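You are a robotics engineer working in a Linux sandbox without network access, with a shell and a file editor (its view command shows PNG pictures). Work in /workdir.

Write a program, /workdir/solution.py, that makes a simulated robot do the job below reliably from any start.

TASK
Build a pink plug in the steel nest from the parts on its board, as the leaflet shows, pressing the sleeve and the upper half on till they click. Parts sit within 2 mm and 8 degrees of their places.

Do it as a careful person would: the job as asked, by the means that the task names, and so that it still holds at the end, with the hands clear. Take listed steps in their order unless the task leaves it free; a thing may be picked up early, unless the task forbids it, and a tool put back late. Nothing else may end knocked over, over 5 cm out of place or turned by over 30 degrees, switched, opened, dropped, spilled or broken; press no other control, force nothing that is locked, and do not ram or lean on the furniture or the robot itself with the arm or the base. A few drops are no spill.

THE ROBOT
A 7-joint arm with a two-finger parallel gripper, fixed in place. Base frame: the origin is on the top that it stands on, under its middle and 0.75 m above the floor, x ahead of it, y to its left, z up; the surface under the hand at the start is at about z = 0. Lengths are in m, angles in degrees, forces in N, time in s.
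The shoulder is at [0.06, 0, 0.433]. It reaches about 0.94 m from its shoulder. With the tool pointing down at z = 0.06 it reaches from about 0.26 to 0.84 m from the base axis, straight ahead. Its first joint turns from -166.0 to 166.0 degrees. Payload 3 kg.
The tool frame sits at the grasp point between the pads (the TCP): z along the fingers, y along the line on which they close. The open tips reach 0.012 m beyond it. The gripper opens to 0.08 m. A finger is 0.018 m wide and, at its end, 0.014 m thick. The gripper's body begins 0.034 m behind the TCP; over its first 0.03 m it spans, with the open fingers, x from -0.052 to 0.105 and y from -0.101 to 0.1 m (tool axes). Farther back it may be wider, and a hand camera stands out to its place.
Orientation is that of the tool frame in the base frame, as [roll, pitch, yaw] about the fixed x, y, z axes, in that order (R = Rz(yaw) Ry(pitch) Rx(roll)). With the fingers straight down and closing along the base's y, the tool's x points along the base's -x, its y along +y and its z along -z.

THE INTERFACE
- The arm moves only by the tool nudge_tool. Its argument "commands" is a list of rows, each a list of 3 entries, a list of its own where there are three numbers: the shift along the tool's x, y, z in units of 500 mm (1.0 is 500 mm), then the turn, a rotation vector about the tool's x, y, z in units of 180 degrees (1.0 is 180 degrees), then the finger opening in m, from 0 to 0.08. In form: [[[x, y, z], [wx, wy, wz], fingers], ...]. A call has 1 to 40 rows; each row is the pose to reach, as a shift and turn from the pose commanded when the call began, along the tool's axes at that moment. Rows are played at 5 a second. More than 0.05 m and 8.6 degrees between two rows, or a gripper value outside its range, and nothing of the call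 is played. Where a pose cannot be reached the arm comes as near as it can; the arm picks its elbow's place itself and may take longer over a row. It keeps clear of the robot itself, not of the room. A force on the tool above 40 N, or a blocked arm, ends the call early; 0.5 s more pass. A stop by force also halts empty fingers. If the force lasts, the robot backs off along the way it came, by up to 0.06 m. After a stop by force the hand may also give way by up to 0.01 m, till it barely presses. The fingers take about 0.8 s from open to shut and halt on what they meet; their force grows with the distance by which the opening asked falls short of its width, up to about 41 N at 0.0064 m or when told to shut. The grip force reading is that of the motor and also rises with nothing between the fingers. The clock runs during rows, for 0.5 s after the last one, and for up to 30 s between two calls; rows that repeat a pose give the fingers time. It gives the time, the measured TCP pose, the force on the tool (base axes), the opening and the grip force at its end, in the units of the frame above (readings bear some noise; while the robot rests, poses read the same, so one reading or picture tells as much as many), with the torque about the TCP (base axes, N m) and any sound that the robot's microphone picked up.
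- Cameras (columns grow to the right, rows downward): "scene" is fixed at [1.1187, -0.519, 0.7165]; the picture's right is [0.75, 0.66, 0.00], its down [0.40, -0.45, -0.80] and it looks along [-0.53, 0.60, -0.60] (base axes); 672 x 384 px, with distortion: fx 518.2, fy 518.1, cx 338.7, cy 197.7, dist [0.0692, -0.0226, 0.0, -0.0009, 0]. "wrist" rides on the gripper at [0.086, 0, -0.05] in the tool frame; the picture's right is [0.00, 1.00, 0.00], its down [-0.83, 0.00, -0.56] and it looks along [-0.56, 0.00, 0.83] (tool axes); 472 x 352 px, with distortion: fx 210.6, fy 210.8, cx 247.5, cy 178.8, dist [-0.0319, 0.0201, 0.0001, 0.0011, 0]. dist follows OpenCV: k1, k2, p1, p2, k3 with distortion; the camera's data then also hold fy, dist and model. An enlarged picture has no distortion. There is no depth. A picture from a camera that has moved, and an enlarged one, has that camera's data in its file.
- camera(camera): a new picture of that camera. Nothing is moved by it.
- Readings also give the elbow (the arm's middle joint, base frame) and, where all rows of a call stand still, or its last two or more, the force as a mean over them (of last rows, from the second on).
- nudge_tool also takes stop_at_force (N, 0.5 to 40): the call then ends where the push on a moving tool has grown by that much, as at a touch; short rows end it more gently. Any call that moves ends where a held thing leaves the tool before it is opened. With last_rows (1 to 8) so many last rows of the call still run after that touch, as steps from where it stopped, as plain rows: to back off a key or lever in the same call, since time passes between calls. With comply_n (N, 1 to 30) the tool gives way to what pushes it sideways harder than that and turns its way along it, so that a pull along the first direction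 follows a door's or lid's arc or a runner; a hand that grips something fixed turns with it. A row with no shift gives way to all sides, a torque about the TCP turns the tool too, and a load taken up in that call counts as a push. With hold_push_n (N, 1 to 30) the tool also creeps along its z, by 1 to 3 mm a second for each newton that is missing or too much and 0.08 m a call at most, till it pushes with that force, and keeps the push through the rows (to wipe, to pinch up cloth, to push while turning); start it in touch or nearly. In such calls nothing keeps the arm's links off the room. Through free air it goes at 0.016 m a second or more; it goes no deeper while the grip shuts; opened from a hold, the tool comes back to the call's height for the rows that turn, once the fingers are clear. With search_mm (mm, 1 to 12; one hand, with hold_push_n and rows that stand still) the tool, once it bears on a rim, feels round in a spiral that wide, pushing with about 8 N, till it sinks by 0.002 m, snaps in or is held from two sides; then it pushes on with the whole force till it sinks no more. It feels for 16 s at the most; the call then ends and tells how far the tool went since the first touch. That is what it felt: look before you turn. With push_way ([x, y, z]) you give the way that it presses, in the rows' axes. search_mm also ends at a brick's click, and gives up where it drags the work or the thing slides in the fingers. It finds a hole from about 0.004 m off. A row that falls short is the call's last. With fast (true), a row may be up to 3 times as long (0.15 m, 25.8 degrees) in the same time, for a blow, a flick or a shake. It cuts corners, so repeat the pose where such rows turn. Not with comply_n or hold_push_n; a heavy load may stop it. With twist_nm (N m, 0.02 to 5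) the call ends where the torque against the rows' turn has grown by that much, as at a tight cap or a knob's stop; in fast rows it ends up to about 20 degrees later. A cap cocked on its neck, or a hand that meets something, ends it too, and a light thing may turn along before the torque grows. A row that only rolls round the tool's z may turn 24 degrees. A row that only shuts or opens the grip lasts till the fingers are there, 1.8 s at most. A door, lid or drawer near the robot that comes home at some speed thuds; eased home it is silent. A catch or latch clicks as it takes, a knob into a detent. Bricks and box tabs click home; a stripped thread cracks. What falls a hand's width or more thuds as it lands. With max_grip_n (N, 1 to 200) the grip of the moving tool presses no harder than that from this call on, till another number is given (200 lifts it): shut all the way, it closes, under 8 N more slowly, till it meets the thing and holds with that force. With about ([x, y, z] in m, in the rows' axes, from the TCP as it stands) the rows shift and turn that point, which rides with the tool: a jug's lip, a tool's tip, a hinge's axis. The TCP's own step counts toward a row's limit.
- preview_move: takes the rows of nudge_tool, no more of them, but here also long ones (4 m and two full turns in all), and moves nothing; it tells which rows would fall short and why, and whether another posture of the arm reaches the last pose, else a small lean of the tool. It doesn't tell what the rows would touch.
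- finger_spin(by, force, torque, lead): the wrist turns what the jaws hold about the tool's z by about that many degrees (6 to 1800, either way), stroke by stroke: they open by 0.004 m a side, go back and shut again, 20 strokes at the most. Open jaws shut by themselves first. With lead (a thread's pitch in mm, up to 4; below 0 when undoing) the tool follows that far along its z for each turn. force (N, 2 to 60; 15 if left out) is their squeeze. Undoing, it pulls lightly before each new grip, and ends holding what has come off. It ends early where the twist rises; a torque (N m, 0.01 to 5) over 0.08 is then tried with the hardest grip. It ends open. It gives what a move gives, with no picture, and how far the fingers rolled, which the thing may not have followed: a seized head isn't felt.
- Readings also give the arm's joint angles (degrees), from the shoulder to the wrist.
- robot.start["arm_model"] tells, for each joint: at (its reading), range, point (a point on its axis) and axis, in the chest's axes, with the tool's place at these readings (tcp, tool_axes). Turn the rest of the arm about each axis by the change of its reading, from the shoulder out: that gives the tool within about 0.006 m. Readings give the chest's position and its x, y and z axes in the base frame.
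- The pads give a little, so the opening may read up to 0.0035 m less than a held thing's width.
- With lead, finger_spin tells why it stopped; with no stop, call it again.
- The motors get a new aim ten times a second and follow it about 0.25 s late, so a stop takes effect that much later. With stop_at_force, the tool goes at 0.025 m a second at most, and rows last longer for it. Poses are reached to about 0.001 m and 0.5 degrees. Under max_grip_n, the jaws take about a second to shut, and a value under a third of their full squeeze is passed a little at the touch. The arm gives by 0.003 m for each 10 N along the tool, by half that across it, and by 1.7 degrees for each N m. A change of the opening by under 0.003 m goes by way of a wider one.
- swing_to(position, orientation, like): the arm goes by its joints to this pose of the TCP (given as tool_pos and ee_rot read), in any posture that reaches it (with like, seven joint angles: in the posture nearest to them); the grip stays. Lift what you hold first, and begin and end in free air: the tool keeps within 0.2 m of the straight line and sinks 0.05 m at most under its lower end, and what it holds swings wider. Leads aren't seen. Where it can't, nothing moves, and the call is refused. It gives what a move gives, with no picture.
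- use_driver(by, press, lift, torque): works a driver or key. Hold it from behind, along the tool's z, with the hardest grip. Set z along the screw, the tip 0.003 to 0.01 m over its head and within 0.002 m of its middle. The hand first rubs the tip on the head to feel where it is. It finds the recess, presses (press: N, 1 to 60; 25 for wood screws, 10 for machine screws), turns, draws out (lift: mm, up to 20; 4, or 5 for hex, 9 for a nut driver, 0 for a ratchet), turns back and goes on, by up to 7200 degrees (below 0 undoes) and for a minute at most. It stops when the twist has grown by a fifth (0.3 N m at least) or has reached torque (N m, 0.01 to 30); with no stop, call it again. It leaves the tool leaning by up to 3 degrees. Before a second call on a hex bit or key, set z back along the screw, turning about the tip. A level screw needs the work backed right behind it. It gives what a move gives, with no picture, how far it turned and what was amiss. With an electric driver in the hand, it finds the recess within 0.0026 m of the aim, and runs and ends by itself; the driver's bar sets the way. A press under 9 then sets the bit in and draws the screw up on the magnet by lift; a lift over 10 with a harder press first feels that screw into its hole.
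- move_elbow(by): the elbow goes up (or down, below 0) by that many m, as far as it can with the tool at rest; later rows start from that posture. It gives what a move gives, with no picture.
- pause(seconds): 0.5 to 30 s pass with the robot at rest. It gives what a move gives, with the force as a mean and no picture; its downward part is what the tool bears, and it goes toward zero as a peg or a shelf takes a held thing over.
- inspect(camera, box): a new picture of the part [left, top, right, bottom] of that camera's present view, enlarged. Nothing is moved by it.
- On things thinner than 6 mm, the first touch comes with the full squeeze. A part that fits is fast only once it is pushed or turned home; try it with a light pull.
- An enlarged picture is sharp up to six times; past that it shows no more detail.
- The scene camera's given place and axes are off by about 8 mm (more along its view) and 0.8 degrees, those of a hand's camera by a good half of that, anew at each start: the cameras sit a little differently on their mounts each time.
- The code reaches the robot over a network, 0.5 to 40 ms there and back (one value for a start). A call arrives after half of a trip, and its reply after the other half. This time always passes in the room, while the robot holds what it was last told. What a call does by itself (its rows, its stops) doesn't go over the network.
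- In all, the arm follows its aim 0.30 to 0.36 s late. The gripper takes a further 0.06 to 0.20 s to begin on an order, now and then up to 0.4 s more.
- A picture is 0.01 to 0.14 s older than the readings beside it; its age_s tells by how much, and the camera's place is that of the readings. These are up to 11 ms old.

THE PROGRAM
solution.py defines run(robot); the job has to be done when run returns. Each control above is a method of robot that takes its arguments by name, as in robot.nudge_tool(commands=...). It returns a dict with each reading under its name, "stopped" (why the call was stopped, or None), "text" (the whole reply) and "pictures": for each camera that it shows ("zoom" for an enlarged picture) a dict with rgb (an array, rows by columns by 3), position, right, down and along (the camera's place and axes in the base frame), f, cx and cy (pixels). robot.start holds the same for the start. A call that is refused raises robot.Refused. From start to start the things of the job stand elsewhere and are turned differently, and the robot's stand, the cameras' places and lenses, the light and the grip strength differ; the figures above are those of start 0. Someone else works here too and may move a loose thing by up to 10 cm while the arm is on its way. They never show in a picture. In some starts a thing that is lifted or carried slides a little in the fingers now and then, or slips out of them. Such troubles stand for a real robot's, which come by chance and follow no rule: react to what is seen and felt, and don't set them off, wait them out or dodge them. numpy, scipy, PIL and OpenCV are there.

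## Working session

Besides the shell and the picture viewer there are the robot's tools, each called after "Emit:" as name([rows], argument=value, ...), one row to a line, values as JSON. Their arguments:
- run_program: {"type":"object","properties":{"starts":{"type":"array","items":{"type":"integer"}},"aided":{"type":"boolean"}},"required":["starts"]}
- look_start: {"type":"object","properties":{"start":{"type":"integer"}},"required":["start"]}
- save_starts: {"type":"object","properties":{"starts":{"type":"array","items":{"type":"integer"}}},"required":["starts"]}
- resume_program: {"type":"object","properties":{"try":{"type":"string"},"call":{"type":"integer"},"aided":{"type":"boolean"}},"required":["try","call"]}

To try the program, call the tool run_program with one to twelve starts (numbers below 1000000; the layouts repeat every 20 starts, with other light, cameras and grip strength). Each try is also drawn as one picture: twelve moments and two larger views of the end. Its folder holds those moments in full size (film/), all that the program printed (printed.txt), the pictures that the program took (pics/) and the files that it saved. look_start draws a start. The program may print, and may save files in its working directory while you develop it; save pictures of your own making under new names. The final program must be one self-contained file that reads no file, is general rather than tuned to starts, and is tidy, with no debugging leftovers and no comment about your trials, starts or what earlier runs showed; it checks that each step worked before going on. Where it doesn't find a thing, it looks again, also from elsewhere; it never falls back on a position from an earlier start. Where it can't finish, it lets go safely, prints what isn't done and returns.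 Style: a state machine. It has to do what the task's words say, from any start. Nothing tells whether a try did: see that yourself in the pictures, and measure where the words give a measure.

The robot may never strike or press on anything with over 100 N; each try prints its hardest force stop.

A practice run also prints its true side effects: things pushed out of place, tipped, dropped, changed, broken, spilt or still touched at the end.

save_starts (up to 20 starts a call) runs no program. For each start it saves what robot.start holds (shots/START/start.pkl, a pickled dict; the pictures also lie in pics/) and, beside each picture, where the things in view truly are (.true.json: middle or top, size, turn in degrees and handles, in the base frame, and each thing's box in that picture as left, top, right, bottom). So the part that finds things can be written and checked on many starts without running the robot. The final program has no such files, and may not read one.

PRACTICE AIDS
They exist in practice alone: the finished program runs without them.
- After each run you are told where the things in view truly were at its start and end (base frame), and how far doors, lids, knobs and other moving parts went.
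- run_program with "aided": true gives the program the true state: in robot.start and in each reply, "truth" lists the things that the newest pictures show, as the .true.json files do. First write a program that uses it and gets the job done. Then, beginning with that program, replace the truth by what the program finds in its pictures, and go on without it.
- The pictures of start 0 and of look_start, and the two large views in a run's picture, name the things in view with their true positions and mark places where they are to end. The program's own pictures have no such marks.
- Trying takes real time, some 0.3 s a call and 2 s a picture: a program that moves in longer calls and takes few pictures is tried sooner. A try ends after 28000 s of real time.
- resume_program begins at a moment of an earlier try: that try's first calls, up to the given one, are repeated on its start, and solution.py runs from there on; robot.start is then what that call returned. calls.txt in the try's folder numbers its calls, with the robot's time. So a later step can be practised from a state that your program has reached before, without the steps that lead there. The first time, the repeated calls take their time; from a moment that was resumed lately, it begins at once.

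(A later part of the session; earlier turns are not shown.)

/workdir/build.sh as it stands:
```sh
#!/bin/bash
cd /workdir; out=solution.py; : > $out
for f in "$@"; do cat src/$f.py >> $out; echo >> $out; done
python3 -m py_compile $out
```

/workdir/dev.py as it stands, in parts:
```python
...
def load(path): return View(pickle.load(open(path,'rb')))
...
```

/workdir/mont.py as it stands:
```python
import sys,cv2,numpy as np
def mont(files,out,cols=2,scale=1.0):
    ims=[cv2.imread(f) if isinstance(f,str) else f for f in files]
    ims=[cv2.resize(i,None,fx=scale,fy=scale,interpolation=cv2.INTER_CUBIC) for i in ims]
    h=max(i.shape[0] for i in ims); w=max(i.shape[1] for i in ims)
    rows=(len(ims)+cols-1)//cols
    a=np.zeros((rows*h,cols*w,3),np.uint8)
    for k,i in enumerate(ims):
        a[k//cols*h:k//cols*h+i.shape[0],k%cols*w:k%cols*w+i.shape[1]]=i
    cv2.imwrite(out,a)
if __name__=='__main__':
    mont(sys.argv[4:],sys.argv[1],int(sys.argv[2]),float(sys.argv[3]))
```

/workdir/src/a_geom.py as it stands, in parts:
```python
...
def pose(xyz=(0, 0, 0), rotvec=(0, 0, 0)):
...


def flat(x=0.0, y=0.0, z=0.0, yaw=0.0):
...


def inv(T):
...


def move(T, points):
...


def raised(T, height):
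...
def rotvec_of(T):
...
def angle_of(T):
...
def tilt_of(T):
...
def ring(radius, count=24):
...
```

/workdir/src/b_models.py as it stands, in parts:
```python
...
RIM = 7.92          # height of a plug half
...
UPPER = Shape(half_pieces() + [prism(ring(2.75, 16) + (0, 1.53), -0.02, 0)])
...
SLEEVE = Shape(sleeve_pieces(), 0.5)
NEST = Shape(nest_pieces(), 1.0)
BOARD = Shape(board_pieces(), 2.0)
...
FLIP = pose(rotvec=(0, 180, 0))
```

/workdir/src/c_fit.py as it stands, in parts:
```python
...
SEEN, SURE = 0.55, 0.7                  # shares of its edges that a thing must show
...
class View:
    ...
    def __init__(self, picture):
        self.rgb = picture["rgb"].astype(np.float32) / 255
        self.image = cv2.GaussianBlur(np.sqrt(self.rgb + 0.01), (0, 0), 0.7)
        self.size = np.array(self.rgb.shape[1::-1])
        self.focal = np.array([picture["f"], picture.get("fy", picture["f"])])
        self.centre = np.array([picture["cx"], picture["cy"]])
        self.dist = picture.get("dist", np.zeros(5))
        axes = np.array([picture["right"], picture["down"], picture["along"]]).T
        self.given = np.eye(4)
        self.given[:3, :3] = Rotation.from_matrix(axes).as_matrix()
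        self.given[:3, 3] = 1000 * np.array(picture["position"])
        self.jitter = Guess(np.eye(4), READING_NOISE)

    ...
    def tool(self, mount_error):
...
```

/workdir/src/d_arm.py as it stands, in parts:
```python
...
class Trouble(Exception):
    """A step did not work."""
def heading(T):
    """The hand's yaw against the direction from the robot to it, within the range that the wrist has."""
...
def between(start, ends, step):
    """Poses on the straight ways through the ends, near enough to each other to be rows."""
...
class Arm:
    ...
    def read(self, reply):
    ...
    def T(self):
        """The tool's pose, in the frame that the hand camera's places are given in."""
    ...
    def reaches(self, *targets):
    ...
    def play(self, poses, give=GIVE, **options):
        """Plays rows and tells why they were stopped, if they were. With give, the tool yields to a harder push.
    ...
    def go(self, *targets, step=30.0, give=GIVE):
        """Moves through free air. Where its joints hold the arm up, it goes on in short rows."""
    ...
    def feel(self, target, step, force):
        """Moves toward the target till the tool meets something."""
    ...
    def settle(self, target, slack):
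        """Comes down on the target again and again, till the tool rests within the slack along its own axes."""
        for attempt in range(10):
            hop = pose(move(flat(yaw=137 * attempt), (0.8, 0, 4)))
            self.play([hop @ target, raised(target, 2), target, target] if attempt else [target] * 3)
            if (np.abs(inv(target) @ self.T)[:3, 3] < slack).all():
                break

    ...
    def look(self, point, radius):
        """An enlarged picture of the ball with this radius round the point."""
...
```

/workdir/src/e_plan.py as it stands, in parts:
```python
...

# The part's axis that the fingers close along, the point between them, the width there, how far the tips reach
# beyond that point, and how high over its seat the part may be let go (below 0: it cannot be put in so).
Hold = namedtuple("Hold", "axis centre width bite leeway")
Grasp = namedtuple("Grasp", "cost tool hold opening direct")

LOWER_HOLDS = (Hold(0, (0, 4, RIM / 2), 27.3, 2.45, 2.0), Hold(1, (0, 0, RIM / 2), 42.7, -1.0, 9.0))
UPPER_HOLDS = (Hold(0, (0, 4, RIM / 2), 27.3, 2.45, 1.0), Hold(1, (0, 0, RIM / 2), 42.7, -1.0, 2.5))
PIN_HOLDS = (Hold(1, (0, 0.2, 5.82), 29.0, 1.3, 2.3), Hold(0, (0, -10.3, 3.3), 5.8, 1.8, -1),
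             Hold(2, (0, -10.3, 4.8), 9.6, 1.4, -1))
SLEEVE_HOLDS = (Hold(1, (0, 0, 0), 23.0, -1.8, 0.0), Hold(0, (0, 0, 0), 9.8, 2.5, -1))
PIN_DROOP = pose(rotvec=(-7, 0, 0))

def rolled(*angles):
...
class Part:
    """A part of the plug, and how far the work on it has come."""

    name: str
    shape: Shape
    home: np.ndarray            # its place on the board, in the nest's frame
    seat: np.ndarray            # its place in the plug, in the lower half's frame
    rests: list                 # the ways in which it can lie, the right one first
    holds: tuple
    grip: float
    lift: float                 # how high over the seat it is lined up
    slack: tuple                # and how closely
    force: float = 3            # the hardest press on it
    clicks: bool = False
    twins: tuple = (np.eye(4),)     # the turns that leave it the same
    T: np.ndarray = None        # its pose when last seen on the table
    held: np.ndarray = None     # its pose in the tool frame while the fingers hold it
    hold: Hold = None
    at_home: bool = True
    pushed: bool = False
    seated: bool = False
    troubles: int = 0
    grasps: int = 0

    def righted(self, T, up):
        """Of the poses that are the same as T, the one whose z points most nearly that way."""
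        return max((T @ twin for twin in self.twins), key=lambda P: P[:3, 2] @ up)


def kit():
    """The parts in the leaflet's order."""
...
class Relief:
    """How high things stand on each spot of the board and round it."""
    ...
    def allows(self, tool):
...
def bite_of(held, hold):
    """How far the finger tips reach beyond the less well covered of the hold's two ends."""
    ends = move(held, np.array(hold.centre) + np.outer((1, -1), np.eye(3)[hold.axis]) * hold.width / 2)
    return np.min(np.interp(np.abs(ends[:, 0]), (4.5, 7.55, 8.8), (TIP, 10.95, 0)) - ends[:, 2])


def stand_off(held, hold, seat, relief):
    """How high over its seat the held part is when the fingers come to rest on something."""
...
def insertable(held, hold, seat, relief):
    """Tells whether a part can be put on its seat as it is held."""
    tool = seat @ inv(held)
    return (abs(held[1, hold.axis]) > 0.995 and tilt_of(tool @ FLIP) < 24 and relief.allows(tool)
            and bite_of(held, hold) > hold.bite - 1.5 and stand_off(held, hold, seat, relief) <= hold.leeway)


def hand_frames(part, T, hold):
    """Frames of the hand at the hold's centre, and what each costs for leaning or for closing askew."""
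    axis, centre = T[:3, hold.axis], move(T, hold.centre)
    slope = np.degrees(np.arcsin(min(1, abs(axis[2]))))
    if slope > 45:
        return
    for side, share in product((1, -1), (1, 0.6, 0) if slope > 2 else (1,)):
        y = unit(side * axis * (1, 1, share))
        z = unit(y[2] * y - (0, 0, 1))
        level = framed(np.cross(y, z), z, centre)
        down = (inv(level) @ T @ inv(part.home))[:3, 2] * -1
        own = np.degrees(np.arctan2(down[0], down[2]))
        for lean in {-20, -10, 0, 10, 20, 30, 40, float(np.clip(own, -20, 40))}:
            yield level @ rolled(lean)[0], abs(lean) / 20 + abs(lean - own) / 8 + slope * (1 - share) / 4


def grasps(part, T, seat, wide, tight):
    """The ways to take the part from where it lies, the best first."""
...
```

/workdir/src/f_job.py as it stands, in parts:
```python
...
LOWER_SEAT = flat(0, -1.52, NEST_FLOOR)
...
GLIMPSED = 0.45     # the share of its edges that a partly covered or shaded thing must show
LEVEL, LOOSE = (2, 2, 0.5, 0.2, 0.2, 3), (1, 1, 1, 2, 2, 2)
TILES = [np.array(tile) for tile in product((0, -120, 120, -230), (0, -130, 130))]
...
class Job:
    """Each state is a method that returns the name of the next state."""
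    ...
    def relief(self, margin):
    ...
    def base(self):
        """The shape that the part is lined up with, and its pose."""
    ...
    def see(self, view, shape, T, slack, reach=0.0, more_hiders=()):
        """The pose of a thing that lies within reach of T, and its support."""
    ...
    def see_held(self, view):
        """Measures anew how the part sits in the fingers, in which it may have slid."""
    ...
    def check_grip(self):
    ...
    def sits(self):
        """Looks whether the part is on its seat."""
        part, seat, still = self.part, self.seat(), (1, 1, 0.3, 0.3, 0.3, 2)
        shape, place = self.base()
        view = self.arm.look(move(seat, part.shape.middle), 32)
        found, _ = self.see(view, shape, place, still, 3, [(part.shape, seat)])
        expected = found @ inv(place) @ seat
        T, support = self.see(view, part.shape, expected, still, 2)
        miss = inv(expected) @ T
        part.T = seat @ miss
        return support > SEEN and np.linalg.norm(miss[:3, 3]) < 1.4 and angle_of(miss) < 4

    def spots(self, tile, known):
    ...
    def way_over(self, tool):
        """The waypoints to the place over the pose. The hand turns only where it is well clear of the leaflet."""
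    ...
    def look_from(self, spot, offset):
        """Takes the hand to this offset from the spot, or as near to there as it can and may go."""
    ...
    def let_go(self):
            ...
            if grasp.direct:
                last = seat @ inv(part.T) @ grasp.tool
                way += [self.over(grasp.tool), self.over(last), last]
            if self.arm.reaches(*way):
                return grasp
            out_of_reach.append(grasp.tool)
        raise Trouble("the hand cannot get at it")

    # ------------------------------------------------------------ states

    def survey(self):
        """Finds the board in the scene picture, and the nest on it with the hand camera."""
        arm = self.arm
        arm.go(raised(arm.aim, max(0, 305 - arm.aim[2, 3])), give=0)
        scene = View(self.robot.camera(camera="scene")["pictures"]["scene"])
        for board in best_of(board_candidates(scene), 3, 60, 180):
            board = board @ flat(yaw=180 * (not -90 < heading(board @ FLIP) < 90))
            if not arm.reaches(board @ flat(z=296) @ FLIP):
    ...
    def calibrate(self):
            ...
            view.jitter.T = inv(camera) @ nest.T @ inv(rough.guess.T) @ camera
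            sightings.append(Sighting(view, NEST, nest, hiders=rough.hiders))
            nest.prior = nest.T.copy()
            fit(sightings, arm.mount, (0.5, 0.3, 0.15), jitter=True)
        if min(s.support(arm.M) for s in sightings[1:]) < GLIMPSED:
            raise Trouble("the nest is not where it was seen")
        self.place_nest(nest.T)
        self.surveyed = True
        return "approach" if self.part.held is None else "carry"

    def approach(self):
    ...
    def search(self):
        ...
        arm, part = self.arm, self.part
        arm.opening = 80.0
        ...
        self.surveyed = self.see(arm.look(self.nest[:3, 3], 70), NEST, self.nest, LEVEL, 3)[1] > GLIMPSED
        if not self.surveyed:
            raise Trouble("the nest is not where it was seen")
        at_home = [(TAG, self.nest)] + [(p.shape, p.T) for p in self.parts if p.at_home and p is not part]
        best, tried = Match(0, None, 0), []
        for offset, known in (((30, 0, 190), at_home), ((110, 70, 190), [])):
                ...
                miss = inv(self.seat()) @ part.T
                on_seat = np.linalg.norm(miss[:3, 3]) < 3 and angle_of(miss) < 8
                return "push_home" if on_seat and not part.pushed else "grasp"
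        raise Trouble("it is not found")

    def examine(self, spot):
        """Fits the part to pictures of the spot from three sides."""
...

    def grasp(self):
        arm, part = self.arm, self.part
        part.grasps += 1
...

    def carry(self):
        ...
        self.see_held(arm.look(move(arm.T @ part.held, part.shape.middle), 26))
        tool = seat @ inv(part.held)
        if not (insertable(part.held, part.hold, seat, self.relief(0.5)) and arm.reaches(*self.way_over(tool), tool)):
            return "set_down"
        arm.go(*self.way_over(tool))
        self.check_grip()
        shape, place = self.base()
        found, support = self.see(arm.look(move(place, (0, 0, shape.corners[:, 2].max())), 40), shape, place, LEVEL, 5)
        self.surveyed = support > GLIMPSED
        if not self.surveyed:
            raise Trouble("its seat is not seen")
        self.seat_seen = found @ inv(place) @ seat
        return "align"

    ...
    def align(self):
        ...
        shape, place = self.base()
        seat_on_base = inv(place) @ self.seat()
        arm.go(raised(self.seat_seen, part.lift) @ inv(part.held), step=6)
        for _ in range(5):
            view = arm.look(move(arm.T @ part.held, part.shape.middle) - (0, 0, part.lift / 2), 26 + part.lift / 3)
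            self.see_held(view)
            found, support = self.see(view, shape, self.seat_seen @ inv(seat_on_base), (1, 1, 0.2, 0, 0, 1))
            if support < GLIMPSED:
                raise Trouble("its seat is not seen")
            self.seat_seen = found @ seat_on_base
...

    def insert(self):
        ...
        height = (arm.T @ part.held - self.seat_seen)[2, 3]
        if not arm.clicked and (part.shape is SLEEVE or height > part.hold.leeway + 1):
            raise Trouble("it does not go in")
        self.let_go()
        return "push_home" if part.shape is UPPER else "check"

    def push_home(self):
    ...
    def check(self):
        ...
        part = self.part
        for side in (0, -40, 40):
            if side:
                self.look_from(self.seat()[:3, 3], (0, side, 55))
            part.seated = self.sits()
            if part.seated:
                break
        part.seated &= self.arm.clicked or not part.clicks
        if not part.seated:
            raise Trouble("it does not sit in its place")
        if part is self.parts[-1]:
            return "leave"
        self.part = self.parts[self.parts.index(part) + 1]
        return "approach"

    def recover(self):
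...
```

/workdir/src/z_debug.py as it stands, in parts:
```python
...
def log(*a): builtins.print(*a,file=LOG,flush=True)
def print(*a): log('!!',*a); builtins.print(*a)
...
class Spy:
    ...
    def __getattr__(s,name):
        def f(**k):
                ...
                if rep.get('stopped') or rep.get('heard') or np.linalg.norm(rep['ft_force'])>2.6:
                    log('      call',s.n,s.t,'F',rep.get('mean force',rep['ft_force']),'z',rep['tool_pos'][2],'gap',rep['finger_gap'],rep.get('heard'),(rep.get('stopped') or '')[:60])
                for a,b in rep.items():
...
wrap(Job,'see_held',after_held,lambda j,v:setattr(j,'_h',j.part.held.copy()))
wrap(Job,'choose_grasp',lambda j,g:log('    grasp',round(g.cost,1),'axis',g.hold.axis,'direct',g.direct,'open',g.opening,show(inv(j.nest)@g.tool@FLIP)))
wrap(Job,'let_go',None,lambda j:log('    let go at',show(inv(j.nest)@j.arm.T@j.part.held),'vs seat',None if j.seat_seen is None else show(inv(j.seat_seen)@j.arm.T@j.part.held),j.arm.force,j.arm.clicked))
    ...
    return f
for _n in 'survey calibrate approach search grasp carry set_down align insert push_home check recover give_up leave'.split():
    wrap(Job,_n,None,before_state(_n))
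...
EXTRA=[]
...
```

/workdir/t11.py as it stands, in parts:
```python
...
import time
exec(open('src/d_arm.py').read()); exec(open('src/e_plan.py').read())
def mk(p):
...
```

View /workdir/v.png

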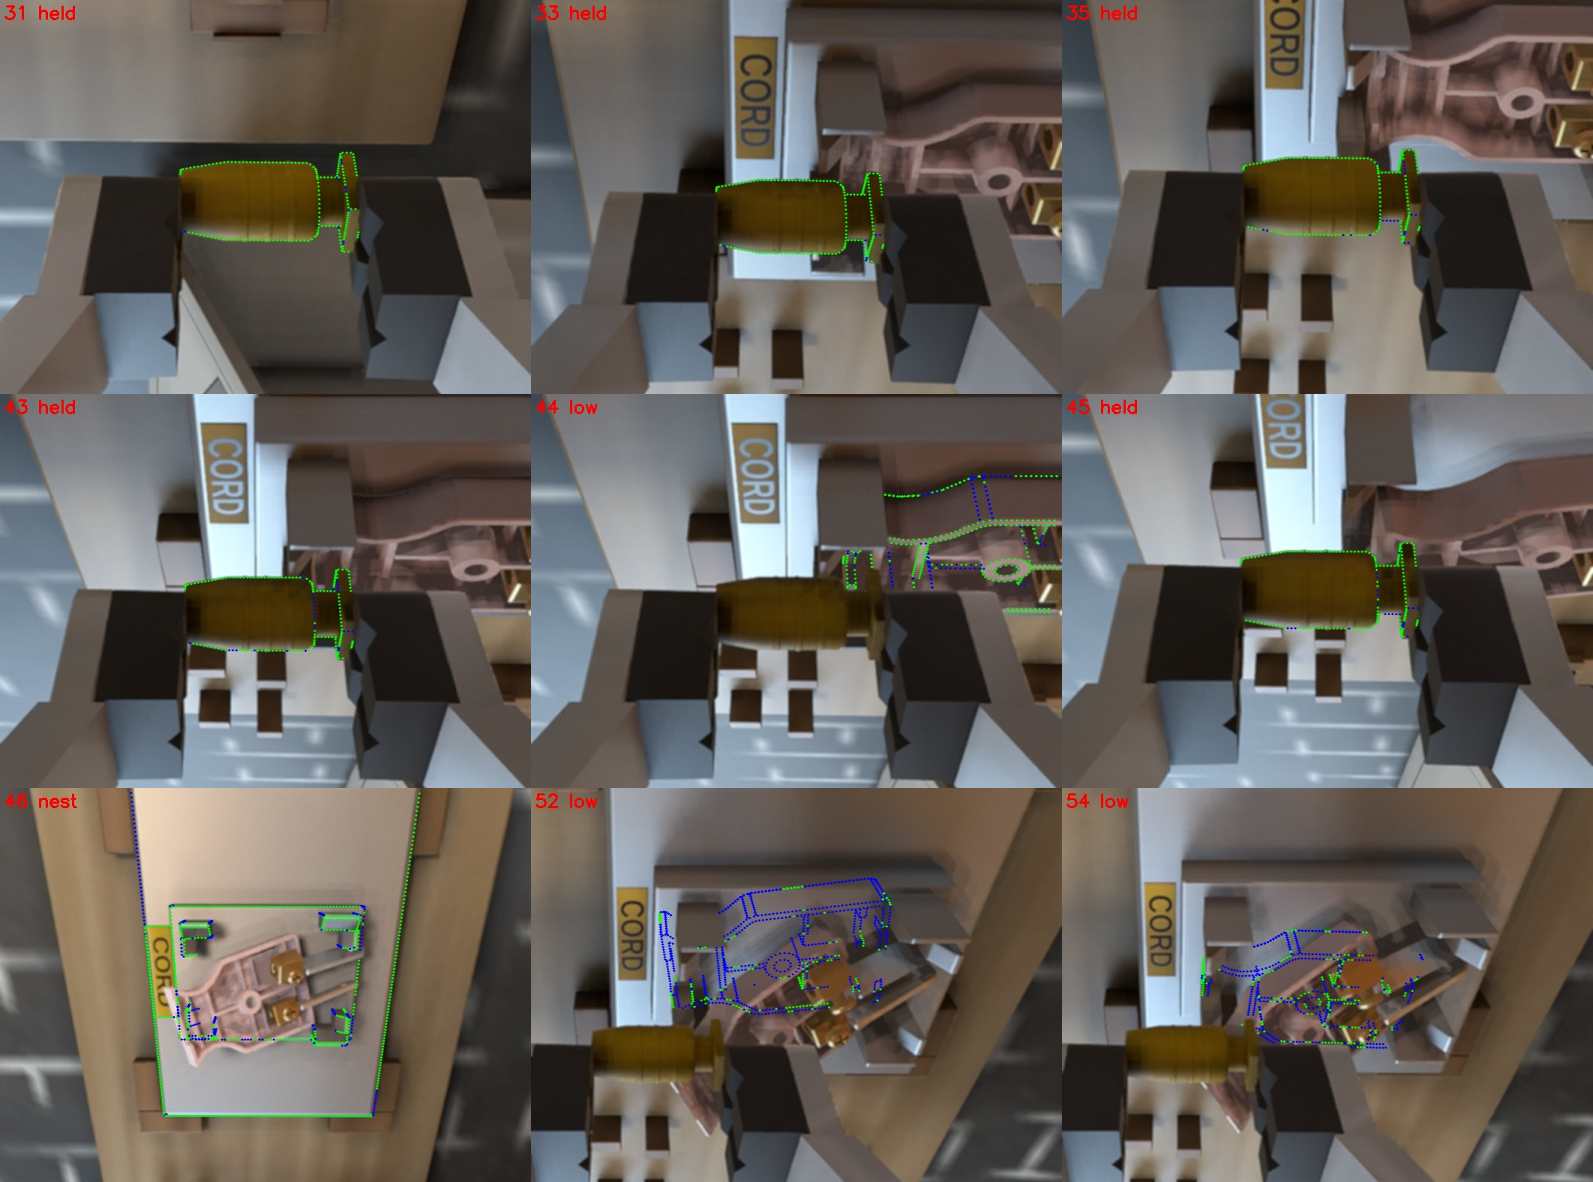

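```bash
cd /workdir/runs/024_start31; ls pics | grep png | sed -n 28,42p | tr '\n' ' '; python3 ../../mont.py /workdir/v2.png 3 1.0 $(ls pics/*.png | awk -F'[/_]' '$2>=389 && $2<=400' | tail -3)
```

```text
319_zoom.png 323_zoom.png 330_zoom.png 334_zoom.png 338_zoom.png 347_zoom.png 350_zoom.png 352_zoom.png 357_zoom.png 369_zoom.png 380_zoom.png 386_zoom.png 391_zoom.png 395_zoom.png 409_zoom.png 
```

View /workdir/v2.png

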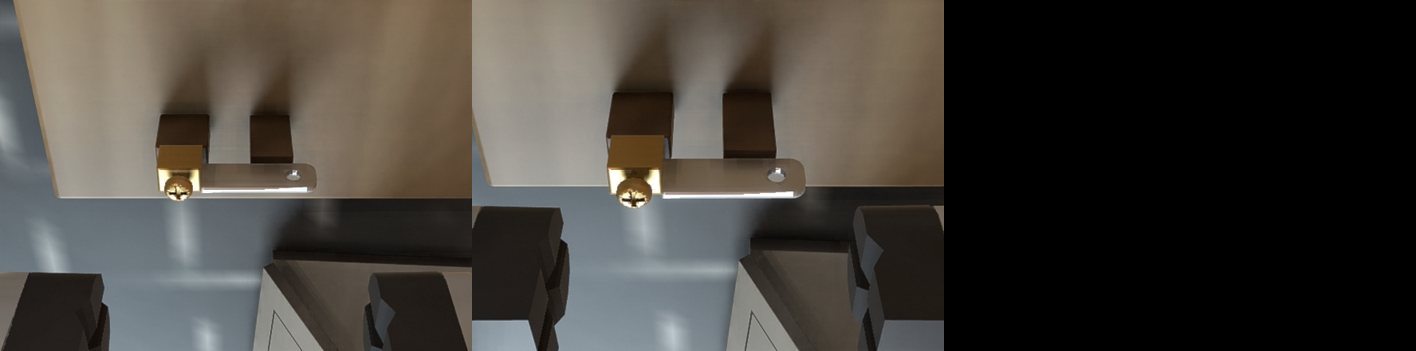

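```bash
cd /workdir/runs/024_start31; python3 ../../mont.py /workdir/v2.png 3 1.0 $(ls pics/*.png | awk -F'[/_]' '$2>=412 && $2<=432' | head -6)
```

```text
(no output)
```

View /workdir/v2.png

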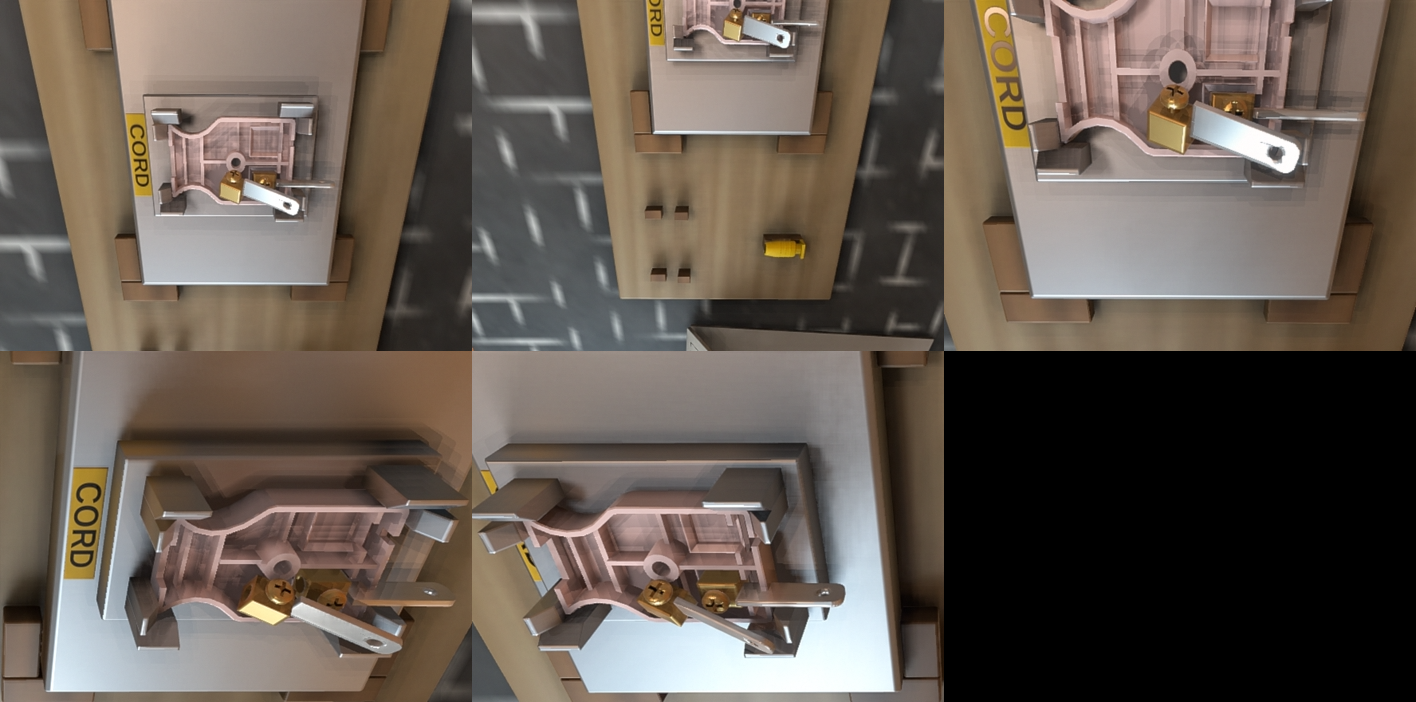

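```bash
cd /workdir && cat > t18.py <<'E'
exec(''.join(open(f'src/{f}.py').read()+'\n' for f in 'a_geom b_models c_fit d_arm e_plan f_job'.split()))
np.set_printoptions(suppress=True,linewidth=200)
def show(T): return np.round(np.r_[T[:3,3],rotvec_of(T)],1)
nest=flat(269.3,-240.9,8.9,-44.85)
parts=kit()
for p in parts: p.T=nest@p.home
parts[0].T=nest@LOWER_SEAT; parts[1].T=parts[0].T@parts[1].seat
p=parts[2]; T=nest@pose((13.8,8.25,31),(7.6,-59.1,-24.2))
things=[(BOARD,nest),(NEST,nest)]+[(q.shape,q.T) for q in parts if q is not p]
w,t=Relief(nest,things,1.0),Relief(nest,things,0.5)
for g in grasps(p,T,parts[0].T@p.seat,w,t)[:20]: print(round(g.cost,1),g.hold.axis,g.direct,g.opening,show(inv(nest)@g.tool@FLIP),round(heading(g.tool)),round(bite_of(inv(g.tool)@T,g.hold),1))
E
python3 t18.py; grep -A8 "^grasp \[second pin\] call 397" runs/024_start31/log.txt | cut -c1-220
```

```text
grasp [second pin] call 397 t 299.4 cpu 48
!! second pin, grasp: the hand cannot get at it
recover [second pin] call 397 t 299.4 cpu 48
search [second pin] call 399 t 311.0 cpu 48
    see 33 nest [ 0.43  0.77 -0.33  0.05  0.08  0.03] 0.75
    examine [13. -2.  6.] -> [ 13.81   8.24  31.31   7.71 -59.06 -24.17] tilt 59 538 0.9
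grasp [second pin] call 414 t 321.4 cpu 59
!! second pin, grasp: the hand cannot get at it
recover [second pin] call 414 t 321.4 cpu 59
```

```bash
cd /workdir && cp -r src src_c4 && python3 - <<'E'
import re
def sub(path, old, new):
    s=open(path).read()
    assert s.count(old)==1, (path, old, s.count(old))
    open(path,'w').write(s.replace(old,new))
p='src/e_plan.py'
sub(p,'''# The part's axis that the fingers close along, the point between them, the width there, how far the tips reach
# beyond that point, and how high over its seat the part may be let go (below 0: it cannot be put in so).
Hold = namedtuple("Hold", "axis centre width bite leeway")
''','''# The line in the part that the fingers close along, the point between them, the width there, how far the tips reach
# beyond that point, and how high over its seat the part may be let go (below 0: it cannot be put in so).
Hold = namedtuple("Hold", "axis centre width bite leeway", defaults=(0, -1))
''')
sub(p,'''LOWER_HOLDS = (Hold(0, (0, 4, RIM / 2), 27.3, 2.45, 2.0), Hold(1, (0, 0, RIM / 2), 42.7, -1.0, 9.0))
UPPER_HOLDS = (Hold(0, (0, 4, RIM / 2), 27.3, 2.45, 1.0), Hold(1, (0, 0, RIM / 2), 42.7, -1.0, 2.5))
PIN_HOLDS = (Hold(1, (0, 0.2, 5.82), 29.0, 1.3, 2.3), Hold(0, (0, -10.3, 3.3), 5.8, 1.8, -1),
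             Hold(2, (0, -10.3, 4.8), 9.6, 1.4, -1))
SLEEVE_HOLDS = (Hold(1, (0, 0, 0), 23.0, -1.8, 0.0), Hold(0, (0, 0, 0), 9.8, 2.5, -1))
''','''ACROSS, ALONG, UPRIGHT = np.eye(3)
LOWER_HOLDS = [Hold(ACROSS, (0, 4, RIM / 2), 27.3, 2.45, 2.0), Hold(ALONG, (0, 0, RIM / 2), 42.7, -1.0, 9.0)]
UPPER_HOLDS = [Hold(ACROSS, (0, 4, RIM / 2), 27.3, 2.45, 1.0), Hold(ALONG, (0, 0, RIM / 2), 42.7, -1.0, 2.5)]
PIN_HOLDS = [Hold(ALONG, (0, 0.2, 5.82), 29.0, 1.3, 2.3), Hold(ACROSS, (0, -10.3, 3.3), 5.8),
             Hold(UPRIGHT, (0, -10.3, 4.8), 9.6), Hold(UPRIGHT, (0, 2, 5.82), 6.4),
             *(Hold((x, 0, 0.855), (0, -10.3, 4.5), 10.5) for x in (0.518, -0.518))]
SLEEVE_HOLDS = [Hold(ALONG, (0, 0, 0), 23.0, -1.8, 0.0),
                *(Hold((x, 0, z), (0, 0, 0), 9.8) for x, z in ring(1, 12)[[0, 1, -1]])]
''')
sub(p,"np.outer((1, -1), np.eye(3)[hold.axis])","np.outer((1, -1), hold.axis)")
sub(p,'''    return (abs(held[1, hold.axis]) > 0.995 and tilt_of(tool @ FLIP) < 24 and relief.allows(tool)
            and bite_of(held, hold) > hold.bite - 1.5 and stand_off(held, hold, seat, relief) <= hold.leeway)''',
'''    return (abs(held[1, :3] @ hold.axis) > 0.995 and tilt_of(tool @ FLIP) < 24 and relief.allows(tool)
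            and stand_off(held, hold, seat, relief) <= hold.leeway)''')
sub(p,"axis, centre = T[:3, hold.axis], move(T, hold.centre)","axis, centre = T[:3, :3] @ hold.axis, move(T, hold.centre)")
sub(p,"    holds: tuple\n","    holds: list\n")
sub('src/d_arm.py','''            self.play([hop @ target, raised(target, 2), target, target] if attempt else [target] * 3)
''','''            way = [hop @ target, raised(target, 2), target] if attempt else [target, target]
            self.play(between(self.aim, way, 10) + [target])
''')
sub('src/z_debug.py',"'axis',g.hold.axis,","'axis',np.round(g.hold.axis,1),g.hold.width,")
E
python3 t18.py
```

```text
38.7 (-0.518, 0, 0.855) False 20.5 [ 6.2 -4.6 41.4  1.1  0.9 73.5] 71 1.0
39.5 (-0.518, 0, 0.855) False 20.5 [   6.2   -4.6   41.4   -0.9    1.2 -106.5] -109 1.0
40.4 (-0.518, 0, 0.855) False 15.5 [ 6.2 -4.6 41.4  1.1  0.9 73.5] 71 1.0
40.5 (-0.518, 0, 0.855) False 20.5 [ 6.6 -3.1 42.  -5.3  9.4 73.4] 71 1.1
41.2 (-0.518, 0, 0.855) False 15.5 [   6.2   -4.6   41.4   -0.9    1.2 -106.5] -109 1.0
41.2 (-0.518, 0, 0.855) False 20.5 [   6.6   -3.1   42.   -10.2   -5.7 -106.1] -109 1.1
42.1 (-0.518, 0, 0.855) False 15.5 [ 6.6 -3.1 42.  -5.3  9.4 73.4] 71 1.1
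42.2 (-0.518, 0, 0.855) False 20.5 [  7.1  -1.5  42.2 -11.7  18.   72.9] 71 1.1
42.9 (-0.518, 0, 0.855) False 15.5 [   6.6   -3.1   42.   -10.2   -5.7 -106.1] -109 1.1
43.0 (-0.518, 0, 0.855) False 20.5 [   7.1   -1.5   42.2  -19.5  -12.6 -105. ] -109 1.1
43.9 (-0.518, 0, 0.855) False 15.5 [  7.1  -1.5  42.2 -11.7  18.   72.9] 71 1.1
44.7 (-0.518, 0, 0.855) False 15.5 [   7.1   -1.5   42.2  -19.5  -12.6 -105. ] -109 1.1
```

```bash
cd /workdir && python3 - <<'E'
def sub(path, old, new):
    s=open(path).read()
    assert s.count(old)==1, (path, old, s.count(old))
    open(path,'w').write(s.replace(old,new))
p='src/f_job.py'
sub(p,'''        """Looks whether the part is on its seat."""
        part, seat, still = self.part, self.seat(), (1, 1, 0.3, 0.3, 0.3, 2)
        shape, place = self.base()
        view = self.arm.look(move(seat, part.shape.middle), 32)
        found, _ = self.see(view, shape, place, still, 3, [(part.shape, seat)])
        expected = found @ inv(place) @ seat
        T, support = self.see(view, part.shape, expected, still, 2)
        miss = inv(expected) @ T
        part.T = seat @ miss
        return support > SEEN and np.linalg.norm(miss[:3, 3]) < 1.4 and angle_of(miss) < 4
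''','''        """Looks whether the part is on its seat, in doubt from two more sides."""
        part, seat = self.part, self.seat()
        shape, place = self.base()
        for side in (0, -40, 40):
            if side:
                self.look_from(seat[:3, 3], (0, side, 55))
            view = self.arm.look(move(seat, part.shape.middle), 32)
            expected = self.see(view, shape, place, STILL, 3, [(part.shape, seat)])[0] @ inv(place) @ seat
            T, support = self.see(view, part.shape, expected, STILL, 2)
            miss = inv(expected) @ T
            part.T = seat @ miss
            if support > SEEN and np.linalg.norm(miss[:3, 3]) < 1.4 and angle_of(miss) < 4:
                return True
        return False
''')
sub(p,"LEVEL, LOOSE = (2, 2, 0.5, 0.2, 0.2, 3), (1, 1, 1, 2, 2, 2)","LEVEL, LOOSE, STILL = (2, 2, 0.5, 0.2, 0.2, 3), (1, 1, 1, 2, 2, 2), (1, 1, 0.3, 0.3, 0.3, 2)")
sub(p,'''        return "approach" if self.part.held is None else "carry"
''','''        return self.onward()
''')
sub(p,'''    # ------------------------------------------------------------ states
''','''    def fits_in(self):
        """Tells whether the part can go on its seat as it is held."""
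        part, seat = self.part, self.seat()
        tool = seat @ inv(part.held)
        return insertable(part.held, part.hold, seat, self.relief(0.5)) and self.arm.reaches(*self.way_over(tool), tool)

    def onward(self):
        """The state to go on with. A part in the fingers gets a second try and a new grip by turns."""
        if self.part.held is None:
            return "approach"
        return "carry" if self.part.troubles % 2 else "set_down"

    # ------------------------------------------------------------ states
''')
sub(p,'''                on_seat = np.linalg.norm(miss[:3, 3]) < 3 and angle_of(miss) < 8
                return "push_home" if on_seat and not part.pushed else "grasp"
''','''                if np.linalg.norm(miss[:3, 3]) < 3 and angle_of(miss) < 8 and not part.pushed:
                    return "push_home"
                return "review" if np.linalg.norm((part.T - self.nest)[:2, 3]) > 45 else "grasp"
''')
sub(p,'''    def grasp(self):
''','''    def review(self):
        """Looks whether the parts put in before are still in place, and goes back to the first that is not."""
        last = self.part
        for self.part in self.parts[:self.parts.index(last)]:
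            self.look_from(self.seat()[:3, 3], (0, 0, 45))
            self.part.seated = self.sits()
            if not self.part.seated:
                raise Trouble("it is no longer in its place")
        self.part = last
        return "grasp"

    def grasp(self):
''')
sub(p,'''        tool = seat @ inv(part.held)
        if not (insertable(part.held, part.hold, seat, self.relief(0.5)) and arm.reaches(*self.way_over(tool), tool)):
            return "set_down"
        arm.go(*self.way_over(tool))
        self.check_grip()
        shape, place = self.base()
        found, support = self.see(arm.look(move(place, (0, 0, shape.corners[:, 2].max())), 40), shape, place, LEVEL, 5)
        self.surveyed = support > GLIMPSED
        if not self.surveyed:
            raise Trouble("its seat is not seen")
''','''        if not self.fits_in():
            return "set_down"
        arm.go(*self.way_over(seat @ inv(part.held)))
        self.check_grip()
        shape, place = self.base()
        view = arm.look(move(place, (0, 0, shape.corners[:, 2].max())), 40)
        found, support = self.see(view, shape, place, LEVEL, 5)
        if support < GLIMPSED:
            self.surveyed = self.see(view, NEST, self.nest, LEVEL, 5)[1] > GLIMPSED
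            raise Trouble("its seat is not seen")
''')
sub(p,'''            self.see_held(view)
            found, support''','''            self.see_held(view)
            if angle_of(inv(planned) @ part.held) > 3 and not self.fits_in():
                return "set_down"
            found, support''')
sub(p,'''        seat_on_base = inv(place) @ self.seat()
''','''        seat_on_base, planned = inv(place) @ self.seat(), part.held
''')
sub(p,'''        if not arm.clicked and (part.shape is SLEEVE or height > part.hold.leeway + 1):
            raise Trouble("it does not go in")
        self.let_go()
        return "push_home" if part.shape is UPPER else "check"
''','''        if not arm.clicked and height > max(3, part.hold.leeway + 1):
            raise Trouble("it does not go in")
        self.let_go()
        return "push_home" if part.shape is UPPER or (part.clicks and not arm.clicked) else "check"
''')
sub(p,'''        for side in (0, -40, 40):
            if side:
                self.look_from(self.seat()[:3, 3], (0, side, 55))
            part.seated = self.sits()
            if part.seated:
                break
        part.seated &= self.arm.clicked or not part.clicks
        if not part.seated:
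            raise Trouble("it does not sit in its place")
        if part is self.parts[-1]:
            return "leave"
        self.part = self.parts[self.parts.index(part) + 1]
        return "approach"
''','''        part.seated = self.sits() and (self.arm.clicked or not part.clicks)
        if not part.seated:
            raise Trouble("it does not sit in its place")
        self.part = next((other for other in self.parts if not other.seated), part)
        return "leave" if self.part.seated else "approach"
''')
sub(p,'''        if not self.surveyed:
            return "survey"
        return "search" if part.held is None else "carry"
''','''        return self.onward() if self.surveyed else "survey"
''')
sub('src/z_debug.py',"search grasp carry","search review grasp carry")
E
cat > src/x_sleeve.py <<'E'
import glob
TABLE={}
E
python3 - <<'E'
import pickle
t={}
for s,x in ((0,('roll',15)),(1,('roll',40)),(4,('drop',1.2)),(5,('drop',3.0)),(7,('lean',13)),(8,('drop',5.0))):
    d=pickle.load(open(f'/workdir/shots/{s}/start.pkl','rb'))
    t[round(d['pictures']['wrist']['f'],1),round(d['pictures']['wrist']['cx'],1)]=x
open('/workdir/src/x_sleeve.py','w').write('TABLE=%r\n'%t+'''
def mode(j):
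    w=j.robot.start['pictures']['wrist']; return TABLE[round(w['f'],1),round(w['cx'],1)]
_init=Job.__init__
def init(j,r):
    _init(j,r); j.parts[1].seated=j.parts[2].seated=j.parts[4].seated=True; print(mode(j)); j.parts[3].troubles=9
Job.__init__=init
_cg=Job.choose_grasp
def cg(j):
    g=_cg(j); k,v=mode(j)
    if j.part.shape is SLEEVE and k in('roll','lean'):
        c=move(inv(g.tool)@j.part.T,(0,0,0))
        g=g._replace(tool=g.tool@pose(c+(0,0,0),(0,v*(1 if k=='roll' else -1),0))@pose(-c)@pose((0,0,0.7*(k=='lean'))))
        j.part.twins=rolled(*range(0,360,5)) if 0 else j.part.twins
    return g
Job.choose_grasp=cg
_seat=Job.seat
def seat(j):
    k,v=mode(j); T=_seat(j)
    return T@rolled(v)[0] if j.part.shape is SLEEVE and k=='roll' and j.part.held is not None else T
Job.seat=seat
_fit=Job.fits_in
Job.fits_in=lambda j: _fit(j) or j.part.shape is SLEEVE
_insert=Job.insert
def insert(j):
    k,v=mode(j)
    if j.part.shape is SLEEVE: log('tool tilt',tilt_of(j.arm.T@FLIP))
    if j.part.shape is SLEEVE and k=='drop':
        j.arm.feel(raised(j.arm.aim,-j.part.lift+v),0.6,3); j.let_go()
        j.part.T=j.seat(); j.sits()
        return "push_home"
    return _insert(j)
Job.insert=insert
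def last(j):
    j.part=j.parts[3]; print('clicked',j.arm.clicked); m=j.examine(move(j.nest,(0,-30,30))); print(show(inv(j.nest)@j.part.righted(m.T,(0,0,1))),m.support)
EXTRA.append(last)
''')
print(t)
E
./build.sh a_geom b_models c_fit d_arm e_plan f_job z_debug x_sleeve
```

```text
{(210.6, 247.5): ('drop', 5.0)}
```

```bash
cd /workdir && python3 - <<'E'
import pickle,re
t={}
for s,x in ((0,('roll',15)),(1,('roll',40)),(4,('drop',1.2)),(5,('drop',3.0)),(7,('lean',13)),(8,('drop',5.0))):
    d=pickle.load(open(f'/workdir/shots/{s}/start.pkl','rb'))
    print(s,d['tool_pos'],d['pictures']['scene']['position'],d['pictures']['scene']['f'])
    t[round(d['pictures']['scene']['position'][0],4),round(d['pictures']['scene']['position'][1],4)]=x
s=open('src/x_sleeve.py').read()
s='TABLE=%r\n'%t+s.split('\n',1)[1].replace("w=j.robot.start['pictures']['wrist']; return TABLE[round(w['f'],1),round(w['cx'],1)]","w=j.robot.start['pictures']['scene']['position']; return TABLE[round(w[0],4),round(w[1],4)]")
open('src/x_sleeve.py','w').write(s); print(t)
E
./build.sh a_geom b_models c_fit d_arm e_plan f_job z_debug x_sleeve
```

```text
0 [0.4775, -0.0856, 0.2649] [ 1.1187 -0.519   0.7165] 518.2
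1 [0.4249, -0.2087, 0.3584] [ 1.0937 -0.3433  0.8582] 477.8
4 [0.4535, -0.172, 0.3185] [ 1.061  -0.3978  0.8422] 498.7
5 [0.4176, -0.0704, 0.3522] [ 1.1815 -0.4074  0.7657] 491.0
7 [0.4621, 0.1475, 0.3133] [ 1.3039 -0.3761  0.6021] 500.8
8 [0.4536, 0.1716, 0.3385] [0.0619 0.5114 0.6932] 518.2
{(np.float64(1.1187), np.float64(-0.519)): ('roll', 15), (np.float64(1.0937), np.float64(-0.3433)): ('roll', 40), (np.float64(1.061), np.float64(-0.3978)): ('drop', 1.2), (np.float64(1.1815), np.float64(-0.4074)): ('drop', 3.0), (np.float64(1.3039), np.float64(-0.3761)): ('lean', 13), (np.float64(0.0619), np.float64(0.5114)): ('drop', 5.0)}
```

```bash
cd /workdir && sed -i 's/T@rolled(v)\[0\]/T@rolled(-v)[0]/' src/x_sleeve.py && ./build.sh a_geom b_models c_fit d_arm e_plan f_job z_debug x_sleeve
```

```text
(no output)
```

Emit:
run_program(starts=[0,1,4,5,7,8])

```text
start 0: the program ran to its end; ended at 182 s after 141 calls; force stops 0; side effects: none; picture: runs/025_start0/film.png
truly, at the start (base frame, m): lower plug half middle [0.345, 0.044, 0.023], turned 0.0 degrees; terminal pin middle [0.556, 0.036, 0.024], turned 0.0 degrees; terminal pin middle [0.598, 0.036, 0.024], turned 0.0 degrees; cord sleeve middle [0.575, 0.105, 0.024], turned 0.0 degrees; upper plug half middle [0.345, 0.109, 0.023], turned 0.0 degrees; steel plug nest middle [0.46, 0.07, 0.027], turned 0.0 degrees; plug work board middle [0.46, 0.07, 0.011], turned 0.0 degrees
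truly, at the end (base frame, m): lower plug half middle [0.388, 0.046, 0.017], turned -4.0 degrees; terminal pin middle [0.556, 0.036, 0.024], turned 0.0 degrees; terminal pin middle [0.598, 0.036, 0.024], turned 0.0 degrees; cord sleeve middle [0.386, 0.017, 0.02], turned -2.0 degrees; upper plug half middle [0.345, 0.109, 0.023], turned 0.0 degrees; steel plug nest middle [0.461, 0.07, 0.027], turned 0.0 degrees; plug work board middle [0.46, 0.07, 0.011], turned 0.0 degrees; plug pin middle [0.484, 0.386, 0.002], turned -122.0 degrees; plug pin middle [0.468, 0.396, 0.002], turned 81.0 degrees; yellow screwdriver middle [0.395, 0.404, 0.008], turned 4.0 degrees; socket box middle [0.642, 0.4, 0.019], turned 28.0 degrees; plug leaflet middle [0.856, 0.171, 0.133], turned -1.0 degrees
('roll', 15)
sleeve, check: it does not sit in its place
sleeve, carry: its seat is not seen
Not in place: sleeve
clicked False
[ -5.46 -25.47  29.97   1.56  15.69  81.33] 0.38375350140056025

start 1: the program ran to its end; ended at 83 s after 73 calls; force stops 0; side effects: none; picture: runs/025_start1/film.png
truly, at the start (base frame, m): lower plug half middle [0.345, 0.044, 0.023], turned 0.0 degrees; terminal pin middle [0.556, 0.036, 0.024], turned 0.0 degrees; terminal pin middle [0.598, 0.036, 0.024], turned 0.0 degrees; cord sleeve middle [0.575, 0.105, 0.024], turned 0.0 degrees; upper plug half middle [0.345, 0.109, 0.023], turned 0.0 degrees; steel plug nest middle [0.46, 0.07, 0.027], turned 0.0 degrees
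truly, at the end (base frame, m): lower plug half middle [0.46, 0.069, 0.035], turned 0.0 degrees; terminal pin middle [0.556, 0.036, 0.024], turned 0.0 degrees; terminal pin middle [0.598, 0.036, 0.024], turned 0.0 degrees; cord sleeve middle [0.575, 0.105, 0.024], turned 0.0 degrees; steel plug nest middle [0.46, 0.07, 0.027], turned 0.0 degrees; plug work board middle [0.46, 0.07, 0.011], turned 0.0 degrees; plug pin middle [0.484, 0.386, 0.002], turned -122.0 degrees; plug pin middle [0.468, 0.396, 0.002], turned 81.0 degrees; yellow screwdriver middle [0.395, 0.404, 0.008], turned 4.0 degrees; socket box middle [0.642, 0.4, 0.019], turned 28.0 degrees; pink plug body middle [0.522, 0.472, 0.004], turned -22.0 degrees; plug leaflet middle [0.892, 0.178, 0.133], turned 2.0 degrees
('roll', 40)
sleeve, grasp: a finger met something
sleeve, grasp: a finger met something
Not in place: sleeve
clicked False
[  -0.47  -27.16   35.26   -4.24   21.41 -131.82] 0.4015645371577575

start 4: the program ran to its end; ended at 129 s after 109 calls; force stops 0; side effects: none; picture: runs/025_start4/film.png
truly, at the start (base frame, m): lower plug half middle [0.345, 0.044, 0.023], turned 0.0 degrees; terminal pin middle [0.556, 0.036, 0.024], turned 0.0 degrees; terminal pin middle [0.598, 0.036, 0.024], turned 0.0 degrees; cord sleeve middle [0.575, 0.105, 0.024], turned 0.0 degrees; upper plug half middle [0.345, 0.109, 0.023], turned 0.0 degrees; steel plug nest middle [0.46, 0.07, 0.027], turned 0.0 degrees; plug work board middle [0.46, 0.07, 0.011], turned 0.0 degrees
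truly, at the end (base frame, m): lower plug half middle [0.46, 0.068, 0.035], turned 0.0 degrees; terminal pin middle [0.556, 0.036, 0.024], turned 0.0 degrees; terminal pin middle [0.598, 0.036, 0.024], turned 0.0 degrees; cord sleeve middle [0.461, 0.039, 0.039], turned 2.0 degrees; steel plug nest middle [0.46, 0.07, 0.027], turned 0.0 degrees; plug work board middle [0.46, 0.07, 0.011], turned 0.0 degrees; plug pin middle [0.484, 0.386, 0.002], turned -122.0 degrees; plug pin middle [0.468, 0.396, 0.002], turned 81.0 degrees; yellow screwdriver middle [0.395, 0.404, 0.008], turned 4.0 degrees; socket box middle [0.642, 0.4, 0.019], turned 28.0 degrees; plug leaflet middle [0.854, 0.14, 0.133], turned -1.0 degrees; pink plug body middle [0.522, 0.472, 0.004], turned -22.0 degrees
('drop', 1.2)
clicked True
[  0.59 -30.92  30.07   0.29  -0.12   2.12] 0.839554682383759

start 5: the program ran to its end; ended at 117 s after 97 calls; force stops 0; side effects: none; picture: runs/025_start5/film.png
truly, at the start (base frame, m): lower plug half middle [0.345, 0.044, 0.023], turned 0.0 degrees; terminal pin middle [0.556, 0.036, 0.024], turned 0.0 degrees; terminal pin middle [0.598, 0.036, 0.024], turned 0.0 degrees; cord sleeve middle [0.575, 0.105, 0.024], turned 0.0 degrees; upper plug half middle [0.345, 0.109, 0.023], turned 0.0 degrees; steel plug nest middle [0.46, 0.07, 0.027], turned 0.0 degrees; plug work board middle [0.46, 0.07, 0.011], turned 0.0 degrees
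truly, at the end (base frame, m): lower plug half middle [0.46, 0.069, 0.035], turned 0.0 degrees; terminal pin middle [0.556, 0.036, 0.024], turned 0.0 degrees; terminal pin middle [0.598, 0.036, 0.024], turned 0.0 degrees; cord sleeve middle [0.46, 0.04, 0.039], turned -3.0 degrees; steel plug nest middle [0.46, 0.07, 0.027], turned 0.0 degrees; plug work board middle [0.46, 0.07, 0.011], turned 0.0 degrees; yellow screwdriver middle [0.395, 0.404, 0.008], turned 4.0 degrees; socket box middle [0.642, 0.4, 0.019], turned 28.0 degrees; plug leaflet middle [0.86, 0.154, 0.133], turned 7.0 degrees
('drop', 3.0)
clicked True
[ -0.12 -30.29  30.01   0.17  -1.49  -2.62] 0.837874659400545

start 7: the program ran to its end; ended at 121 s after 99 calls; force stops 0; side effects: none; picture: runs/025_start7/film.png
truly, at the start (base frame, m): lower plug half middle [0.345, 0.044, 0.023], turned 0.0 degrees; terminal pin middle [0.556, 0.036, 0.024], turned 0.0 degrees; terminal pin middle [0.598, 0.036, 0.024], turned 0.0 degrees; cord sleeve middle [0.575, 0.105, 0.024], turned 0.0 degrees; upper plug half middle [0.345, 0.109, 0.023], turned 0.0 degrees; steel plug nest middle [0.46, 0.07, 0.027], turned 0.0 degrees; plug work board middle [0.46, 0.07, 0.011], turned 0.0 degrees; stripped lead end middle [0.454, 0.357, 0.003], turned 15.0 degrees; plug pin middle [0.484, 0.386, 0.002], turned -122.0 degrees; plug pin middle [0.468, 0.396, 0.002], turned 81.0 degrees; yellow screwdriver middle [0.395, 0.404, 0.008], turned 4.0 degrees; socket box middle [0.642, 0.4, 0.019], turned 28.0 degrees; plug cover middle [0.544, 0.449, 0.004], turned 150.0 degrees
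truly, at the end (base frame, m): lower plug half middle [0.461, 0.069, 0.035], turned 0.0 degrees; terminal pin middle [0.556, 0.036, 0.024], turned 0.0 degrees; terminal pin middle [0.598, 0.036, 0.024], turned 0.0 degrees; cord sleeve middle [0.461, 0.04, 0.039], turned 4.0 degrees; upper plug half middle [0.345, 0.109, 0.023], turned 0.0 degrees; steel plug nest middle [0.461, 0.07, 0.027], turned 0.0 degrees; plug work board middle [0.46, 0.07, 0.011], turned 0.0 degrees; yellow screwdriver middle [0.395, 0.404, 0.008], turned 4.0 degrees; socket box middle [0.642, 0.4, 0.019], turned 28.0 degrees; plug leaflet middle [0.847, 0.197, 0.133], turned 0.0 degrees
('lean', 13)
clicked True
[  1.3  -30.29  29.79   0.52  -0.07   4.08] 0.866006600660066

start 8: the program ran to its end; ended at 111 s after 92 calls; force stops 0; side effects: none; picture: runs/025_start8/film.png
truly, at the start (base frame, m): lower plug half middle [0.345, 0.044, 0.023], turned 0.0 degrees; terminal pin middle [0.556, 0.036, 0.024], turned 0.0 degrees; terminal pin middle [0.598, 0.036, 0.024], turned 0.0 degrees; cord sleeve middle [0.575, 0.105, 0.024], turned 0.0 degrees; upper plug half middle [0.345, 0.109, 0.023], turned 0.0 degrees; steel plug nest middle [0.46, 0.07, 0.027], turned 0.0 degrees; plug work board middle [0.46, 0.07, 0.011], turned 0.0 degrees; stripped lead end middle [0.454, 0.357, 0.003], turned 15.0 degrees; plug pin middle [0.484, 0.386, 0.002], turned -122.0 degrees; plug pin middle [0.468, 0.396, 0.002], turned 81.0 degrees; yellow screwdriver middle [0.395, 0.404, 0.008], turned 4.0 degrees; case screw middle [0.547, 0.409, 0.002], turned 140.0 degrees; socket box middle [0.642, 0.4, 0.019], turned 28.0 degrees; plug cover middle [0.544, 0.449,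 0.004], turned 150.0 degrees
truly, at the end (base frame, m): lower plug half middle [0.461, 0.068, 0.035], turned 0.0 degrees; terminal pin middle [0.556, 0.036, 0.024], turned 0.0 degrees; cord sleeve middle [0.461, 0.039, 0.039], turned 1.0 degrees; upper plug half middle [0.345, 0.109, 0.023], turned 0.0 degrees; steel plug nest middle [0.46, 0.07, 0.027], turned 0.0 degrees; plug work board middle [0.46, 0.07, 0.011], turned 0.0 degrees; stripped lead end middle [0.454, 0.357, 0.003], turned 15.0 degrees; plug pin middle [0.484, 0.386, 0.002], turned -122.0 degrees; plug pin middle [0.468, 0.396, 0.002], turned 81.0 degrees; case screw middle [0.547, 0.409, 0.002], turned 140.0 degrees; yellow screwdriver middle [0.395, 0.404, 0.008], turned 4.0 degrees; socket box middle [0.642, 0.4, 0.019], turned 28.0 degrees; plug cover middle [0.544, 0.449, 0.004], turned 150.0 degrees; pink plug body middle [0.522, 0.472, 0.004], turned -22.0 degrees; plug leaflet middle [0.861, 0.117, 0.133], turned 9.0 degrees
('drop', 5.0)
clicked True
[  1.18 -30.88  29.87   0.18  -0.2    1.63] 0.8545688545688546
```

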